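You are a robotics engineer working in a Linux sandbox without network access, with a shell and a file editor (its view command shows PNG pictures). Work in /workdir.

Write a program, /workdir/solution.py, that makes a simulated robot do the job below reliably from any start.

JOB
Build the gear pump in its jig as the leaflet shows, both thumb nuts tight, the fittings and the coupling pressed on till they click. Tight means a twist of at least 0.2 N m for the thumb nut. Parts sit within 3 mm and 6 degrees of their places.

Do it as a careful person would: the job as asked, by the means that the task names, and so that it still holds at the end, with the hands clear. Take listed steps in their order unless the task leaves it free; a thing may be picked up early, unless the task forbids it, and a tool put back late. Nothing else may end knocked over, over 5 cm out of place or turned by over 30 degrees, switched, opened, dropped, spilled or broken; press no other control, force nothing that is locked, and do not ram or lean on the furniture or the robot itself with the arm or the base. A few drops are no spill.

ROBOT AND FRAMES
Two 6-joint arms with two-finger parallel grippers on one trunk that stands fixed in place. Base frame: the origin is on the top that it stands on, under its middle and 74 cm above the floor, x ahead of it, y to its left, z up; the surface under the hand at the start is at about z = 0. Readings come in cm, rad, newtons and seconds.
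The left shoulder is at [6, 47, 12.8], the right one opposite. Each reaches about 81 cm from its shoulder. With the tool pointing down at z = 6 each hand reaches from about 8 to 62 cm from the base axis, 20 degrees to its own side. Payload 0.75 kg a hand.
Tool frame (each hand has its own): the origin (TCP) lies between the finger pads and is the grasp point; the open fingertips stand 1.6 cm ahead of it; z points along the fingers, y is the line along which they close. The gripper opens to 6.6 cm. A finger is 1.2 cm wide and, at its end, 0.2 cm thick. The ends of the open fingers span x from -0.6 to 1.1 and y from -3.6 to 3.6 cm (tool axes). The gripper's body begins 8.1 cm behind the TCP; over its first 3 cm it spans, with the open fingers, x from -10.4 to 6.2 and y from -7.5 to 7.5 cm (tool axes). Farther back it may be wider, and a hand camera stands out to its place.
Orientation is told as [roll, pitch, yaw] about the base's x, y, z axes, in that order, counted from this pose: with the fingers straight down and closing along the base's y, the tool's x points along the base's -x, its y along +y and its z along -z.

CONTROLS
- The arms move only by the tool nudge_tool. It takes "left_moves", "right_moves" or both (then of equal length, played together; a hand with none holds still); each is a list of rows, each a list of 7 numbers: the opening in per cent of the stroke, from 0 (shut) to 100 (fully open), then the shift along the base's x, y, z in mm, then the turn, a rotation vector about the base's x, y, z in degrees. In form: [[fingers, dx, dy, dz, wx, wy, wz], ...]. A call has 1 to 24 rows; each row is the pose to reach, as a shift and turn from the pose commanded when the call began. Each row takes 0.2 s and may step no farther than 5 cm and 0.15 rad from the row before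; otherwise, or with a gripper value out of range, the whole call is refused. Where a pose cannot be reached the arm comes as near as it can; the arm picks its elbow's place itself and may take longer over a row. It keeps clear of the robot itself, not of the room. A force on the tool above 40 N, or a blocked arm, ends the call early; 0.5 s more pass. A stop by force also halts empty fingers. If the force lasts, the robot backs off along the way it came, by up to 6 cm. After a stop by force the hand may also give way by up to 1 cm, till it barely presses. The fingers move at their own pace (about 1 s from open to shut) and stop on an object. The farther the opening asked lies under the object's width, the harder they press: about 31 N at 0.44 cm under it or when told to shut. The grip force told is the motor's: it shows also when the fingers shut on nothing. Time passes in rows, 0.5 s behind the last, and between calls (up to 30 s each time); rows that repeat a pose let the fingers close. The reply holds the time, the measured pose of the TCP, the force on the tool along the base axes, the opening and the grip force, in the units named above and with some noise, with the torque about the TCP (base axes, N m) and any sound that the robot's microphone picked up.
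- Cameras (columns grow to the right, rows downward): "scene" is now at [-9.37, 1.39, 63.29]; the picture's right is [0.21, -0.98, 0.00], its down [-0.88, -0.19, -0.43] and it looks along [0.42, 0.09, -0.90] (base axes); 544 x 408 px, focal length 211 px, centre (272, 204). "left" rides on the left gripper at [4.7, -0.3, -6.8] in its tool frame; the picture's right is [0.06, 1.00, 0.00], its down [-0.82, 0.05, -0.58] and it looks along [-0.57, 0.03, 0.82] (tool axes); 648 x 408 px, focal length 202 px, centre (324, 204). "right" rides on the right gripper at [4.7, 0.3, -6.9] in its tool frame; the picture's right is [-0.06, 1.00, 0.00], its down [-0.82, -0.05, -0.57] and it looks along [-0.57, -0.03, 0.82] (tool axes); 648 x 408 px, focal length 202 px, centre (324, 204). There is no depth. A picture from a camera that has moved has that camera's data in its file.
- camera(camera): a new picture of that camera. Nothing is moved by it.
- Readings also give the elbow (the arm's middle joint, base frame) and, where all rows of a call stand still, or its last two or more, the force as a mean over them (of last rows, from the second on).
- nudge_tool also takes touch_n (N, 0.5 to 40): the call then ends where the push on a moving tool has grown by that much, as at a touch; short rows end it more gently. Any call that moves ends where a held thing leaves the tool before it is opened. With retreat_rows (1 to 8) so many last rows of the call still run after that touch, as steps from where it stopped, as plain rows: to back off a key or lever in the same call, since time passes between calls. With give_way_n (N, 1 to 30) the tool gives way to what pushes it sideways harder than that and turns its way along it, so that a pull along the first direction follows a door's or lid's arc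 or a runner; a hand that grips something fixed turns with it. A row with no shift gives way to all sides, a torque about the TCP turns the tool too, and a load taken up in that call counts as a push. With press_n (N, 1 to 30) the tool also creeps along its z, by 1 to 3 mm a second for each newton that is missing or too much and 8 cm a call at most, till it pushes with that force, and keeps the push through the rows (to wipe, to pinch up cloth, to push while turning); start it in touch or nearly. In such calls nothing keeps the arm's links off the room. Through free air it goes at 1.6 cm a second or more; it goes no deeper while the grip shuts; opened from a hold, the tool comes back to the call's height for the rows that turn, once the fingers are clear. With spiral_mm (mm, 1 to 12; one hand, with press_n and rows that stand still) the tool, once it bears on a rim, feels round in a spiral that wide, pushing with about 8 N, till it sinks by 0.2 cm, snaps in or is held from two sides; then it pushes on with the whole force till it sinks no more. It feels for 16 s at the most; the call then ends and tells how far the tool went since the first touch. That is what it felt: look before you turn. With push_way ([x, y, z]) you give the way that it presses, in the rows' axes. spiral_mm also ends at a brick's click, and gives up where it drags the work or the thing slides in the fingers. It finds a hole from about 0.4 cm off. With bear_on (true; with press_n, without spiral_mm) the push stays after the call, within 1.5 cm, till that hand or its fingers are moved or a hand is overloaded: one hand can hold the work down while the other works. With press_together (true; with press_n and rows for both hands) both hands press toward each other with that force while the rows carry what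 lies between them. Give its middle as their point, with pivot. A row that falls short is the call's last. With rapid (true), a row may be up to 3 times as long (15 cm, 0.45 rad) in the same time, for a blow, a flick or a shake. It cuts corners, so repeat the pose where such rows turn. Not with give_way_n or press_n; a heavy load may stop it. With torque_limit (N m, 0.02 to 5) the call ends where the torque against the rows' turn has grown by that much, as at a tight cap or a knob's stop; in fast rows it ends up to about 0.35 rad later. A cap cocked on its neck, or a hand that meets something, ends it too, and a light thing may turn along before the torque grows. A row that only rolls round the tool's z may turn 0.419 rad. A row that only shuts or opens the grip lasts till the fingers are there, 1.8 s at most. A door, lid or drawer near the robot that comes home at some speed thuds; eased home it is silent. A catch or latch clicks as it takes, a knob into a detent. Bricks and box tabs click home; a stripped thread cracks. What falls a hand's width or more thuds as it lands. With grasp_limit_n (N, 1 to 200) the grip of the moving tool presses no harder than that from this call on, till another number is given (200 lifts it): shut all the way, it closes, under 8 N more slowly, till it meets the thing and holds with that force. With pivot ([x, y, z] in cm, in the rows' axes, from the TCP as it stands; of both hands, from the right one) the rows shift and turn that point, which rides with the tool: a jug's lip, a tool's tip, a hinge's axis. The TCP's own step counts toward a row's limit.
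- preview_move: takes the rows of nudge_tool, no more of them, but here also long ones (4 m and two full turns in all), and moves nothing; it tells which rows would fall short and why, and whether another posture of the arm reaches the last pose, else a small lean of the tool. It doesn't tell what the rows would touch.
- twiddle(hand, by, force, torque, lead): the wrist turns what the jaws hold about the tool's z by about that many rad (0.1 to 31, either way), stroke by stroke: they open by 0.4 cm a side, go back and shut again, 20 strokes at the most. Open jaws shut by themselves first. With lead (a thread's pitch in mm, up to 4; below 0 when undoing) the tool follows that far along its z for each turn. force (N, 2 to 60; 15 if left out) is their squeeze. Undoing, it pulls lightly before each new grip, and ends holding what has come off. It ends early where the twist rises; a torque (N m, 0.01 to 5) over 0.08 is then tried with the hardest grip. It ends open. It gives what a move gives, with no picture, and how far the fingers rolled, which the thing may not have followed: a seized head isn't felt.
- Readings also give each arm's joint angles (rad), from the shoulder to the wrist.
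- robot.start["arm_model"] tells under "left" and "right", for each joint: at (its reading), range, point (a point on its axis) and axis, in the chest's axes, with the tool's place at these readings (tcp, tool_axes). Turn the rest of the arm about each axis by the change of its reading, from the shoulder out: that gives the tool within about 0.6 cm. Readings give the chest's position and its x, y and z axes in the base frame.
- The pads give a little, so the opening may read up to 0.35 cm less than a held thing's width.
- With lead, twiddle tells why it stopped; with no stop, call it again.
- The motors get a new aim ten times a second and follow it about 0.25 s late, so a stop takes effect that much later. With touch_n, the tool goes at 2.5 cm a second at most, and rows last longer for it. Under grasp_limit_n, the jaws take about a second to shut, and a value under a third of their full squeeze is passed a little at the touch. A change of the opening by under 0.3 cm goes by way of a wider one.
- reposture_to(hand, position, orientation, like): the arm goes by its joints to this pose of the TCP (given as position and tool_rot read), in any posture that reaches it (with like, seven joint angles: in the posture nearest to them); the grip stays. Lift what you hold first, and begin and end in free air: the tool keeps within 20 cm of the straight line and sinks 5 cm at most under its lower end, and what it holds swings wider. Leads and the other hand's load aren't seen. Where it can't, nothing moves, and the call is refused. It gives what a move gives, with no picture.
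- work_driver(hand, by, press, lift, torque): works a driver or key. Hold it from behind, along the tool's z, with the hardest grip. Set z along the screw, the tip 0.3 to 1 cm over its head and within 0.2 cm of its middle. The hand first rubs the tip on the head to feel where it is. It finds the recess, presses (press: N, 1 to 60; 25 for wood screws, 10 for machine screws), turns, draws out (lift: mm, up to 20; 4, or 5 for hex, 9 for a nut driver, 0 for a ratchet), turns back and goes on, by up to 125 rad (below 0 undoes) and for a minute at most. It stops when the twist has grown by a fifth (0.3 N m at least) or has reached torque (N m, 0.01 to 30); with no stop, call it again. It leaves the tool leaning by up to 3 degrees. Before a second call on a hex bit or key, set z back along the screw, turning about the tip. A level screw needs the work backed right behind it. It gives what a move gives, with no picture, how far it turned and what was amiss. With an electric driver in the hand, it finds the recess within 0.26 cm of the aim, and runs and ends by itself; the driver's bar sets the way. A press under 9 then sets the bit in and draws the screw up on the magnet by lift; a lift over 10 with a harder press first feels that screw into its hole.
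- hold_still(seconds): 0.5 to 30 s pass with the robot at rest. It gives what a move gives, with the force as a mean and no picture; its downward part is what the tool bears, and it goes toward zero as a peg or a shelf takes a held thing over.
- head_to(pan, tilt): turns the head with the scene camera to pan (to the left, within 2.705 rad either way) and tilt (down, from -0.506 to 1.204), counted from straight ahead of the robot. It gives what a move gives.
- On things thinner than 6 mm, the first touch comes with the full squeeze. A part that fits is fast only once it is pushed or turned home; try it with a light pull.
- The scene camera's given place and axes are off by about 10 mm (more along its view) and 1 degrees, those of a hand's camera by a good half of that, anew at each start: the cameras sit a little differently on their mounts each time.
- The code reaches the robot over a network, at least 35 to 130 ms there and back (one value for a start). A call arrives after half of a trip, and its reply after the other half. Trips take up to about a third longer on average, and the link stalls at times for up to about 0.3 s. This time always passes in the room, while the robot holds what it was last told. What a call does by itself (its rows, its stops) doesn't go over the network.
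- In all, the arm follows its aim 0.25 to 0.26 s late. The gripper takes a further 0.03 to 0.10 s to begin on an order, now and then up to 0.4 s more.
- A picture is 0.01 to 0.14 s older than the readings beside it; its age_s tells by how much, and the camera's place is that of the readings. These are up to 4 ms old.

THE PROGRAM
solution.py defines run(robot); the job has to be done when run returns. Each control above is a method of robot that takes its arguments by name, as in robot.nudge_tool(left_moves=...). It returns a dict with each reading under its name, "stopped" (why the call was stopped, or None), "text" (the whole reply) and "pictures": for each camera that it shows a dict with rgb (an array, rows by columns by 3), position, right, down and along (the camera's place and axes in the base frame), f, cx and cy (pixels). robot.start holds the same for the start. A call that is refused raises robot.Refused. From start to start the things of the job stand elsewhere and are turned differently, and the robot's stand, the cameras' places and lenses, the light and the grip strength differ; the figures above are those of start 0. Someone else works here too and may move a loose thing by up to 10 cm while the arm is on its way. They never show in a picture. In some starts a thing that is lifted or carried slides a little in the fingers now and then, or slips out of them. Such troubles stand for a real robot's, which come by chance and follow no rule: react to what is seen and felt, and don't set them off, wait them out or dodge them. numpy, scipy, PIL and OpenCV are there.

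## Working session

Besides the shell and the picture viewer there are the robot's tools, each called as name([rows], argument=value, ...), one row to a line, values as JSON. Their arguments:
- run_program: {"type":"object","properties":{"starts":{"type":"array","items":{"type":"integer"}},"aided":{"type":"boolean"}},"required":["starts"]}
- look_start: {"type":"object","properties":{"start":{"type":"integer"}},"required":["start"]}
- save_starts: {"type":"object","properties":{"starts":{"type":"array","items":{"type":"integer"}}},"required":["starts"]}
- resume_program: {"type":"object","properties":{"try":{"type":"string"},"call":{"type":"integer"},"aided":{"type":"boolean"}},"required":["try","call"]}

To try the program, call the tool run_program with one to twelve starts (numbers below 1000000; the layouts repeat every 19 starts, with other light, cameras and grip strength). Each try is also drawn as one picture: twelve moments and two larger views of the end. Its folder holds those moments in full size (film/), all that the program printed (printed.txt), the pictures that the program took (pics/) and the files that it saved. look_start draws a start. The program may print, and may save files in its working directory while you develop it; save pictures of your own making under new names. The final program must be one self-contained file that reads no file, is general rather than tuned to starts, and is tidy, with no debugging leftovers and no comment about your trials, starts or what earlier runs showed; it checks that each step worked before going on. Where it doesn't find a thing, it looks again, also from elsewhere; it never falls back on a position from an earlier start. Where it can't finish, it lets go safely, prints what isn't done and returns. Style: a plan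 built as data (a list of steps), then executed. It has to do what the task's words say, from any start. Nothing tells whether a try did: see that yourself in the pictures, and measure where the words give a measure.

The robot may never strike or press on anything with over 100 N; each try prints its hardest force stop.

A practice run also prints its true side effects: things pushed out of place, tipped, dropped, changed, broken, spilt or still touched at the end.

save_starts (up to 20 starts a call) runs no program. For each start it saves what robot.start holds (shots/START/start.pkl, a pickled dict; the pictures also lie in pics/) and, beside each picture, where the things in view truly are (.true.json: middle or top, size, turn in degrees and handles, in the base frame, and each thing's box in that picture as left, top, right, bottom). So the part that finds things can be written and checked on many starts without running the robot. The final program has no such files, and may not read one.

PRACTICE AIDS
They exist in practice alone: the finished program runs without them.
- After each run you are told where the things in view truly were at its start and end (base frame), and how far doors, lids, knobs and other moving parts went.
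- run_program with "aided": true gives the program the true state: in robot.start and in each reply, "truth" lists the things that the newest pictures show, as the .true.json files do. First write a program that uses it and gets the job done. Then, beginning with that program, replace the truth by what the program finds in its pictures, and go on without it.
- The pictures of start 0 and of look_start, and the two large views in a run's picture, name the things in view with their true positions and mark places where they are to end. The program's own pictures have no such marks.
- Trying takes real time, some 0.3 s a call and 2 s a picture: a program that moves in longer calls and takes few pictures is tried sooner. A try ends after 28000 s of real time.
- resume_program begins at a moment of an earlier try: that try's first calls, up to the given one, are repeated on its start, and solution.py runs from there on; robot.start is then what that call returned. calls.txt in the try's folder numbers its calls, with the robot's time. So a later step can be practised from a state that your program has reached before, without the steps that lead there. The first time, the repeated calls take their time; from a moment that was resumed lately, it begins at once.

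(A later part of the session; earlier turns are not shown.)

run_program(starts=[69,70,71,72,73,74,75,77,78,79], aided=true)

```text
start 69: the program ran to its end; ended at 1132 s after 765 calls; force stops 0; side effects: none; picture: runs/030_start69/film.png
truly, at the start (base frame, cm): dowel middle [26.0, 25.1, 2.3], turned -90.0 degrees; dowel middle [26.0, 21.1, 2.3], turned -90.0 degrees; idler axle middle [24.5, -5.7, 1.9], turned -148.0 degrees; drive gear middle [31.8, 16.6, 3.1], turned 153.0 degrees; idler gear middle [49.1, -4.7, 0.7], turned 47.0 degrees; gear housing middle [11.8, 10.0, 0.8], turned 29.0 degrees; pump cover middle [39.3, 21.7, 0.6], turned -87.0 degrees; flanged bush middle [36.1, 7.5, 1.0], turned 15.0 degrees; small washer middle [27.2, -12.5, 1.4], turned -91.0 degrees; small washer middle [27.1, -17.7, 1.4], turned -91.0 degrees; outlet fitting middle [25.1, 3.0, 1.6], turned -18.0 degrees; thumb nut middle [47.7, -25.4, 1.2], turned 54.0 degrees; thumb nut middle [42.9, -15.6, 1.2], turned -132.0 degrees; drive coupling middle [33.9, -31.2, 1.5], turned 161.0 degrees; shaft block middle [26.0, 18.5, 0.9], turned -90.0 degrees; pump base middle [36.5, -6.0, 3.8], turned -90.0 degrees
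truly, at the end (base frame, cm): dowel middle [38.2, -9.8, 3.6], turned 56.0 degrees; idler axle middle [36.6, -7.5, 3.7], turned -171.0 degrees; drive gear middle [36.6, -4.4, 5.0], turned 150.0 degrees; gear housing middle [36.6, -5.9, 3.8], turned -90.0 degrees; pump cover middle [36.6, -6.0, 5.1], turned -90.0 degrees; flanged bush middle [36.6, -4.4, 5.7], turned -166.0 degrees; small washer middle [36.6, -0.6, 5.8], turned 172.0 degrees; small washer middle [36.5, -11.4, 5.8], turned -24.0 degrees; inlet fitting middle [34.8, -6.0, 6.4], turned -123.0 degrees; outlet fitting middle [38.4, -6.0, 6.4], turned 42.0 degrees; thumb nut middle [36.5, -11.4, 7.2], turned -67.0 degrees; thumb nut middle [36.5, -0.6, 7.2], turned -40.0 degrees; drive coupling middle [36.6, -4.4, 8.4], turned -139.0 degrees; fitting block middle [26.0, -28.5, 0.9], turned -90.0 degrees; shaft block middle [25.8, 18.7, 0.9], turned -89.0 degrees; pump carton middle [65.5, -51.0, 5.5], turned -95.0 degrees
The pump is built.

start 70: the program ran to its end; ended at 1148 s after 785 calls; force stops 0; side effects: none; picture: runs/030_start70/film.png
truly, at the start (base frame, cm): dowel middle [19.9, 31.7, 2.3], turned -104.0 degrees; dowel middle [18.9, 27.8, 2.3], turned -104.0 degrees; idler axle middle [18.0, 4.7, 1.9], turned 154.0 degrees; drive gear middle [20.0, 12.3, 3.1], turned -18.0 degrees; idler gear middle [4.5, 24.3, 0.7], turned 35.0 degrees; gear housing middle [27.0, 41.1, 0.8], turned 3.0 degrees; pump cover middle [31.9, 29.1, 0.6], turned -96.0 degrees; flanged bush middle [5.1, -27.2, 1.0], turned 123.0 degrees; small washer middle [10.7, -1.8, 1.4], turned -66.0 degrees; small washer middle [12.9, -6.6, 1.4], turned -66.0 degrees; outlet fitting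 middle [29.8, -12.3, 1.6], turned -98.0 degrees; thumb nut middle [33.3, 3.2, 1.2], turned 29.0 degrees; thumb nut middle [28.9, -28.5, 1.2], turned -86.0 degrees; drive coupling middle [40.5, -25.6, 1.5], turned 12.0 degrees; pump base middle [26.5, 4.0, 3.8], turned -90.0 degrees; ribbed rest middle [11.8, -4.2, 0.6], turned -66.0 degrees
truly, at the end (base frame, cm): dowel middle [28.1, 8.0, 3.6], turned -91.0 degrees; idler axle middle [26.5, 2.6, 3.7], turned 156.0 degrees; drive gear middle [26.5, 5.6, 5.0], turned -1.0 degrees; gear housing middle [26.5, 4.1, 3.8], turned -90.0 degrees; pump cover middle [26.5, 4.1, 5.1], turned -90.0 degrees; flanged bush middle [26.5, 5.6, 5.7], turned -102.0 degrees; small washer middle [26.6, 9.5, 5.8], turned -159.0 degrees; small washer middle [26.4, -1.3, 5.8], turned -8.0 degrees; inlet fitting middle [24.7, 4.1, 6.4], turned 151.0 degrees; outlet fitting middle [28.3, 4.1, 6.4], turned 157.0 degrees; thumb nut middle [26.5, 9.4, 7.2], turned -3.0 degrees; thumb nut middle [26.5, -1.4, 7.2], turned 159.0 degrees; drive coupling middle [26.5, 5.6, 8.4], turned 73.0 degrees; pump carton middle [55.5, -41.0, 5.5], turned -95.0 degrees; shaft block middle [18.1, 25.6, 0.9], turned -103.0 degrees; fitting block middle [16.0, -18.5, 0.9], turned -90.0 degrees
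The pump is built.

start 71: the program ran to its end; ended at 1395 s after 940 calls; force stops 1, the hardest at 40 N; side effects: none; picture: runs/030_start71/film.png
truly, at the start (base frame, cm): idler axle middle [11.1, -18.5, 1.9], turned -17.0 degrees; drive gear middle [32.4, 6.4, 3.1], turned -1.0 degrees; idler gear middle [18.0, -1.5, 0.7], turned 139.0 degrees; gear housing middle [25.5, 20.1, 0.8], turned -102.0 degrees; pump cover middle [38.2, 21.8, 0.6], turned 101.0 degrees; flanged bush middle [38.2, -31.7, 1.0], turned -140.0 degrees; small washer middle [15.0, -7.4, 1.4], turned -90.0 degrees; small washer middle [15.0, -12.6, 1.4], turned -90.0 degrees; inlet fitting middle [37.7, -22.7, 1.6], turned 141.0 degrees; outlet fitting middle [-2.1, -12.1, 1.6], turned 27.0 degrees; thumb nut middle [15.5, -17.8, 1.2], turned 91.0 degrees; thumb nut middle [8.2, -33.6, 1.2], turned -124.0 degrees; drive coupling middle [29.3, -24.2, 1.5], turned -146.0 degrees; pump base middle [26.5, -6.0, 3.8], turned -90.0 degrees; pump leaflet middle [53.9, -9.4, 13.3], turned -95.0 degrees; ribbed rest middle [15.0, -10.0, 0.6], turned -90.0 degrees
truly, at the end (base frame, cm): dowel middle [28.1, -2.1, 3.6], turned -79.0 degrees; idler axle middle [26.5, -7.5, 3.7], turned -33.0 degrees; drive gear middle [26.5, -4.5, 5.0], turned -88.0 degrees; gear housing middle [26.5, -6.1, 3.8], turned -90.0 degrees; pump cover middle [26.5, -6.0, 5.1], turned -90.0 degrees; flanged bush middle [26.5, -4.5, 5.7], turned -128.0 degrees; small washer middle [26.5, -0.6, 5.8], turned -164.0 degrees; small washer middle [26.5, -11.4, 5.8], turned -36.0 degrees; inlet fitting middle [24.7, -6.0, 6.4], turned 143.0 degrees; outlet fitting middle [28.3, -6.0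, 6.4], turned -93.0 degrees; thumb nut middle [26.5, -0.6, 7.2], turned -63.0 degrees; thumb nut middle [26.5, -11.4, 7.2], turned 58.0 degrees; drive coupling middle [26.5, -4.5, 8.4], turned -101.0 degrees; pump carton middle [55.5, -51.0, 5.5], turned -95.0 degrees; fitting block middle [16.0, -28.5, 0.9], turned -90.0 degrees
Fitting the housing: the housing does not go in.
Fitting the outlet fitting: the right arm was stopped on its way.
The pump is built.

start 72: the program ran to its end; ended at 1211 s after 807 calls; force stops 0; side effects: none; picture: runs/030_start72/film.png
truly, at the start (base frame, cm): dowel middle [27.4, 19.1, 2.3], turned -108.0 degrees; dowel middle [26.1, 15.3, 2.3], turned -108.0 degrees; drive gear middle [46.0, -1.0, 3.1], turned 109.0 degrees; idler gear middle [44.8, -7.8, 0.7], turned 141.0 degrees; gear housing middle [34.9, 18.9, 0.8], turned -87.0 degrees; pump cover middle [46.9, 25.0, 0.6], turned 170.0 degrees; flanged bush middle [32.3, -32.8, 1.0], turned -90.0 degrees; inlet fitting middle [48.3, -18.1, 1.6], turned 50.0 degrees; outlet fitting middle [9.7, -26.9, 1.6], turned 74.0 degrees; thumb nut middle [43.5, -20.2, 1.2], turned -174.0 degrees; thumb nut middle [13.0, -6.0, 1.2], turned 168.0 degrees; drive coupling middle [38.6, -34.1, 1.5], turned 162.0 degrees; pump base middle [36.5, -6.0, 3.8], turned -90.0 degrees; shaft block middle [25.3, 12.9, 0.9], turned -108.0 degrees; ribbed rest middle [20.0, -10.1, 0.6], turned -106.0 degrees; fitting block middle [26.0, -28.5, 0.9], turned -90.0 degrees
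truly, at the end (base frame, cm): dowel middle [38.1, -9.9, 3.6], turned 48.0 degrees; dowel middle [38.1, -2.1, 3.6], turned -104.0 degrees; idler axle middle [36.5, -7.5, 3.7], turned 169.0 degrees; drive gear middle [36.5, -4.5, 5.0], turned 120.0 degrees; gear housing middle [36.5, -6.1, 3.8], turned -90.0 degrees; pump cover middle [36.5, -6.1, 5.1], turned -90.0 degrees; small washer middle [36.5, -0.5, 5.8], turned 82.0 degrees; small washer middle [36.4, -11.4, 5.8], turned -48.0 degrees; thumb nut middle [36.5, -0.6, 7.2], turned 27.0 degrees; thumb nut middle [36.5, -11.4, 7.2], turned -12.0 degrees; drive coupling middle [36.6, -4.5, 8.4], turned -124.0 degrees; fitting block middle [26.0, -28.5, 0.9], turned -90.0 degrees; pump carton middle [65.5, -51.0, 5.5], turned -95.0 degrees; shaft block middle [25.1, 13.1, 0.9], turned -108.0 degrees
Fitting the dowel: the dowel is not seen in its seat.
The pump is built.

start 73: the program ran to its end; ended at 1393 s after 872 calls; force stops 0; side effects: none; picture: runs/030_start73/film.png
truly, at the start (base frame, cm): idler axle middle [12.6, 35.6, 1.9], turned 56.0 degrees; drive gear middle [30.6, 32.3, 3.1], turned -155.0 degrees; idler gear middle [6.8, 11.8, 0.7], turned -101.0 degrees; gear housing middle [25.4, 19.3, 0.8], turned -91.0 degrees; pump cover middle [35.4, 14.3, 0.6], turned -121.0 degrees; flanged bush middle [23.1, -20.8, 1.0], turned -24.0 degrees; small washer middle [13.0, -5.5, 1.4], turned -91.0 degrees; small washer middle [13.0, -10.7, 1.4], turned -91.0 degrees; inlet fitting middle [17.0, 1.8, 1.6], turned 84.0 degrees; outlet fitting middle [26.9, -37.4, 1.6], turned 104.0 degrees; thumb nut middle [28.7, -23.3, 1.2], turned -146.0 degrees; thumb nut middle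 [9.0, -26.1, 1.2], turned 140.0 degrees; drive coupling middle [34.4, -0.7, 1.5], turned 37.0 degrees; pump base middle [26.5, -6.0, 3.8], turned -90.0 degrees; pump leaflet middle [52.9, -10.4, 13.3], turned -91.0 degrees; ribbed rest middle [13.0, -8.1, 0.6], turned -91.0 degrees
truly, at the end (base frame, cm): drive gear middle [26.5, -4.5, 5.0], turned 120.0 degrees; gear housing middle [26.5, -6.0, 3.8], turned -90.0 degrees; pump cover middle [26.5, -6.0, 5.1], turned -90.0 degrees; flanged bush middle [26.5, -4.5, 5.7], turned -10.0 degrees; small washer middle [26.5, -11.4, 5.8], turned -23.0 degrees; inlet fitting middle [24.7, -6.0, 6.4], turned 65.0 degrees; outlet fitting middle [28.3, -6.0, 6.4], turned -136.0 degrees; thumb nut middle [26.5, -0.6, 7.2], turned 78.0 degrees; thumb nut middle [26.6, -11.4, 7.2], turned -17.0 degrees; drive coupling middle [26.6, -4.5, 8.4], turned 99.0 degrees; pump carton middle [55.5, -51.0, 5.5], turned -95.0 degrees; fitting block middle [16.0, -28.5, 0.9], turned -90.0 degrees; shaft block middle [16.6, 18.8, 0.9], turned -95.0 degrees
Fitting the idler axle: the idler axle has slid too far in the fingers.
Fitting the idler axle: the idler axle is not where it was.
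Fitting the inlet fitting: the inlet fitting is not where it was.
The pump is built.

start 74: the program ran to its end; ended at 1250 s after 808 calls; force stops 0; side effects: none; picture: runs/030_start74/film.png
truly, at the start (base frame, cm): idler axle middle [29.0, -2.5, 1.9], turned -28.0 degrees; drive gear middle [18.7, -22.6, 3.1], turned -12.0 degrees; idler gear middle [39.3, -22.3, 0.7], turned -129.0 degrees; gear housing middle [36.5, 20.3, 0.8], turned 79.0 degrees; pump cover middle [47.4, 13.5, 0.6], turned 74.0 degrees; flanged bush middle [27.3, -40.3, 1.0], turned -73.0 degrees; small washer middle [23.7, -7.2, 1.4], turned -90.0 degrees; small washer middle [23.7, -12.4, 1.4], turned -90.0 degrees; inlet fitting middle [45.2, -1.1, 1.6], turned 70.0 degrees; outlet fitting middle [37.7, -36.4, 1.6], turned 151.0 degrees; thumb nut middle [49.3, 2.7, 1.2], turned 165.0 degrees; thumb nut middle [49.5, -17.5, 1.2], turned -114.0 degrees; drive coupling middle [33.0, -21.7, 1.5], turned 100.0 degrees; fitting block middle [26.0, -28.5, 0.9], turned -90.0 degrees; pump base middle [36.5, -6.0, 3.8], turned -90.0 degrees; ribbed rest middle [23.7, -9.8, 0.6], turned -90.0 degrees
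truly, at the end (base frame, cm): idler axle middle [36.5, -7.5, 3.7], turned -30.0 degrees; gear housing middle [36.5, -6.0, 3.8], turned -90.0 degrees; pump cover middle [36.5, -6.0, 5.1], turned -90.0 degrees; flanged bush middle [36.5, -4.4, 5.7], turned -28.0 degrees; small washer middle [36.5, -11.3, 5.8], turned -46.0 degrees; inlet fitting middle [34.7, -5.9, 6.4], turned -98.0 degrees; thumb nut middle [36.5, -11.3, 7.2], turned -53.0 degrees; thumb nut middle [36.5, -0.5, 7.2], turned -5.0 degrees; drive coupling middle [36.5, -4.4, 8.4], turned 145.0 degrees; fitting block middle [26.0, -28.5, 0.9], turned -90.0 degrees; pump carton middle [65.5, -51.0, 5.5], turned -95.0 degrees
Fitting the idler gear: the idler gear has left the fingers.
The pump is built.

start 75: the program ran to its end; ended at 1415 s after 1000 calls; force stops 0; side effects: none; picture: runs/030_start75/film.png
truly, at the start (base frame, cm): idler axle middle [17.3, 4.6, 1.9], turned -154.0 degrees; drive gear middle [46.8, 5.5, 3.1], turned 18.0 degrees; idler gear middle [46.8, -4.4, 0.7], turned -43.0 degrees; gear housing middle [37.9, 19.8, 0.8], turned -97.0 degrees; pump cover middle [46.5, 17.4, 0.6], turned -87.0 degrees; flanged bush middle [34.5, 7.7, 1.0], turned 89.0 degrees; small washer middle [22.8, 3.3, 1.4], turned -95.0 degrees; small washer middle [22.3, -1.9, 1.4], turned -95.0 degrees; inlet fitting middle [49.3, -33.0, 1.6], turned -165.0 degrees; outlet fitting middle [37.4, -36.6, 1.6], turned 80.0 degrees; thumb nut middle [18.3, -18.9, 1.2], turned -143.0 degrees; thumb nut middle [44.2, -21.8, 1.2], turned -149.0 degrees; drive coupling middle [33.1, -30.3, 1.5], turned -92.0 degrees; pump base middle [36.5, -6.0, 3.8], turned -90.0 degrees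; shaft block middle [18.0, 16.1, 0.9], turned -92.0 degrees; ribbed rest middle [22.5, 0.7, 0.6], turned -95.0 degrees
truly, at the end (base frame, cm): idler axle middle [36.5, -7.5, 3.7], turned -171.0 degrees; gear housing middle [36.5, -5.9, 3.8], turned -91.0 degrees; pump cover middle [36.5, -6.0, 5.1], turned -91.0 degrees; flanged bush middle [36.6, -4.5, 5.7], turned 32.0 degrees; small washer middle [36.5, -11.3, 5.8], turned 25.0 degrees; inlet fitting middle [34.7, -5.9, 6.4], turned -135.0 degrees; thumb nut middle [36.5, -11.3, 7.2], turned 37.0 degrees; thumb nut middle [36.5, -0.5, 7.2], turned -41.0 degrees; drive coupling middle [36.6, -4.5, 8.4], turned -33.0 degrees; fitting block middle [26.0, -28.5, 0.9], turned -90.0 degrees; pump carton middle [65.5, -51.0, 5.5], turned -95.0 degrees; shaft block middle [18.0, 16.1, 0.9], turned -92.0 degrees
Fitting the washer: the washer does not go in.
Fitting the washer: the washer has slid too far in the fingers.
Fitting the bush: the bush has slid too far in the fingers.
The pump is built.

start 77: the program ran to its end; ended at 1858 s after 991 calls; force stops 0; side effects: none; picture: runs/030_start77/film.png
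truly, at the start (base frame, cm): dowel middle [21.8, 31.3, 2.3], turned -79.0 degrees; dowel middle [22.6, 27.3, 2.3], turned -79.0 degrees; drive gear middle [24.5, 41.2, 3.1], turned 176.0 degrees; idler gear middle [44.5, 33.7, 0.7], turned 118.0 degrees; gear housing middle [3.5, 16.1, 0.8], turned -135.0 degrees; pump cover middle [38.4, 19.7, 0.6], turned -92.0 degrees; flanged bush middle [30.9, 16.3, 1.0], turned -149.0 degrees; small washer middle [20.4, 0.6, 1.4], turned -84.0 degrees; small washer middle [20.9, -4.6, 1.4], turned -84.0 degrees; inlet fitting middle [17.5, 10.9, 1.6], turned -36.0 degrees; thumb nut middle [42.7, -18.7, 1.2], turned -67.0 degrees; thumb nut middle [28.6, -32.9, 1.2], turned -136.0 degrees; drive coupling middle [17.8, -37.6, 1.5], turned -44.0 degrees; pump base middle [31.5, -1.0, 3.8], turned -90.0 degrees; ribbed rest middle [20.7, -2.0, 0.6], turned -84.0 degrees; shaft block middle [23.0, 24.8, 0.9], turned -79.0 degrees
truly, at the end (base frame, cm): dowel middle [33.1, -4.9, 3.6], turned 56.0 degrees; dowel middle [33.1, 2.9, 3.6], turned -79.0 degrees; idler axle middle [31.5, -2.5, 3.7], turned 110.0 degrees; drive gear middle [31.6, 0.5, 5.0], turned 119.0 degrees; gear housing middle [31.5, -1.0, 3.8], turned -90.0 degrees; pump cover middle [31.6, -1.0, 5.1], turned -90.0 degrees; flanged bush middle [31.6, 0.5, 5.7], turned -165.0 degrees; small washer middle [31.6, -6.4, 5.8], turned -39.0 degrees; inlet fitting middle [29.8, -1.1, 6.4], turned -98.0 degrees; outlet fitting middle [33.4, -1.0, 6.4], turned -149.0 degrees; thumb nut middle [31.5, 4.4, 7.2], turned -128.0 degrees; thumb nut middle [31.5, -6.4, 7.2], turned 107.0 degrees; drive coupling middle [31.6, 0.5, 8.4], turned 15.0 degrees; pump carton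 middle [60.5, -46.0, 5.5], turned -95.0 degrees; shaft block middle [22.9, 25.0, 0.9], turned -79.0 degrees; fitting block middle [21.0, -23.5, 0.9], turned -90.0 degrees
Fitting the thumb nut: the thumb nut has left the fingers.
Fitting the thumb nut: the thumb nut has left the fingers.
The pump is built.

start 78: the program ran to its end; ended at 1185 s after 776 calls; force stops 0; side effects: none; picture: runs/030_start78/film.png
truly, at the start (base frame, cm): dowel middle [23.4, 20.5, 2.3], turned -76.0 degrees; dowel middle [24.4, 16.6, 2.3], turned -76.0 degrees; idler axle middle [27.3, 30.3, 1.9], turned -8.0 degrees; drive gear middle [47.5, -16.6, 3.1], turned 14.0 degrees; idler gear middle [24.9, 0.9, 0.7], turned -126.0 degrees; gear housing middle [35.3, 19.4, 0.8], turned -97.0 degrees; pump cover middle [45.0, 16.9, 0.6], turned -101.0 degrees; flanged bush middle [29.8, -12.6, 1.0], turned -150.0 degrees; small washer middle [25.0, -7.4, 1.4], turned -90.0 degrees; small washer middle [25.0, -12.6, 1.4], turned -90.0 degrees; inlet fitting middle [19.3, -2.6, 1.6], turned 159.0 degrees; outlet fitting middle [31.9, -40.0, 1.6], turned 93.0 degrees; thumb nut middle [49.5, -5.3, 1.2], turned -146.0 degrees; thumb nut middle [12.9, -34.7, 1.2], turned -157.0 degrees; drive coupling middle [34.5, -44.7, 1.5], turned 168.0 degrees; shaft block middle [25.0, 14.1, 0.9], turned -76.0 degrees
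truly, at the end (base frame, cm): dowel middle [38.2, -9.9, 3.6], turned 76.0 degrees; dowel middle [38.2, -2.1, 3.6], turned -56.0 degrees; idler axle middle [36.6, -7.5, 3.7], turned 102.0 degrees; drive gear middle [36.6, -4.4, 5.0], turned 29.0 degrees; gear housing middle [36.6, -6.0, 3.8], turned -90.0 degrees; pump cover middle [36.6, -6.0, 5.1], turned -90.0 degrees; flanged bush middle [36.6, -4.5, 5.7], turned -82.0 degrees; small washer middle [36.6, -0.6, 5.8], turned -177.0 degrees; small washer middle [36.5, -11.4, 5.8], turned -53.0 degrees; inlet fitting middle [34.8, -6.0, 6.4], turned 129.0 degrees; outlet fitting middle [38.4, -6.0, 6.4], turned 34.0 degrees; thumb nut middle [36.6, -0.5, 7.2], turned 20.0 degrees; thumb nut middle [36.6, -11.3, 7.2], turned 34.0 degrees; drive coupling middle [36.6, -4.4, 8.4], turned -103.0 degrees; fitting block middle [26.0, -28.5, 0.9], turned -90.0 degrees; pump carton middle [65.5, -51.0, 5.5], turned -95.0 degrees
The pump is built.

start 79: the program ran to its end; ended at 1316 s after 841 calls; force stops 0; side effects: none; picture: runs/030_start79/film.png
truly, at the start (base frame, cm): idler axle middle [24.8, 13.8, 1.9], turned -36.0 degrees; drive gear middle [34.8, 4.9, 3.1], turned -146.0 degrees; idler gear middle [38.7, -2.1, 0.7], turned -150.0 degrees; gear housing middle [34.4, 17.9, 0.8], turned -115.0 degrees; pump cover middle [28.7, 34.3, 0.6], turned 173.0 degrees; flanged bush middle [16.4, -10.7, 1.0], turned -109.0 degrees; small washer middle [13.4, 3.3, 1.4], turned -116.0 degrees; small washer middle [11.1, -1.4, 1.4], turned -116.0 degrees; inlet fitting middle [41.7, 3.0, 1.6], turned 63.0 degrees; outlet fitting middle [9.5, -23.6, 1.6], turned 39.0 degrees; thumb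 nut middle [38.5, -16.0, 1.2], turned -14.0 degrees; thumb nut middle [41.3, -23.3, 1.2], turned -137.0 degrees; drive coupling middle [25.9, -22.6, 1.5], turned 166.0 degrees; pump base middle [26.5, -1.0, 3.8], turned -90.0 degrees; pump leaflet middle [55.4, -9.8, 13.3], turned -87.0 degrees; ribbed rest middle [12.3, 0.9, 0.6], turned -116.0 degrees
truly, at the end (base frame, cm): dowel middle [28.1, -4.9, 3.6], turned 46.0 degrees; dowel middle [28.2, 2.9, 3.6], turned -47.0 degrees; idler axle middle [26.5, -2.5, 3.7], turned -53.0 degrees; drive gear middle [26.6, 0.5, 5.0], turned -150.0 degrees; gear housing middle [26.6, -1.0, 3.8], turned -90.0 degrees; pump cover middle [26.5, -1.0, 5.1], turned -91.0 degrees; flanged bush middle [26.5, 0.5, 5.7], turned -125.0 degrees; small washer middle [26.5, -6.4, 5.8], turned -25.0 degrees; inlet fitting middle [24.7, -1.0, 6.4], turned 108.0 degrees; outlet fitting middle [28.3, -1.0, 6.4], turned 100.0 degrees; thumb nut middle [26.6, 4.5, 7.2], turned 51.0 degrees; thumb nut middle [26.6, -6.3, 7.2], turned 93.0 degrees; drive coupling middle [26.6, 0.5, 8.4], turned -148.0 degrees; pump carton middle [55.5, -46.0, 5.5], turned -95.0 degrees; fitting block middle [16.0, -23.5, 0.9], turned -90.0 degrees; shaft block middle [13.5, 25.5, 0.9], turned -67.0 degrees
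Fitting the bush: the bush is not where it was.
The pump is built.
```

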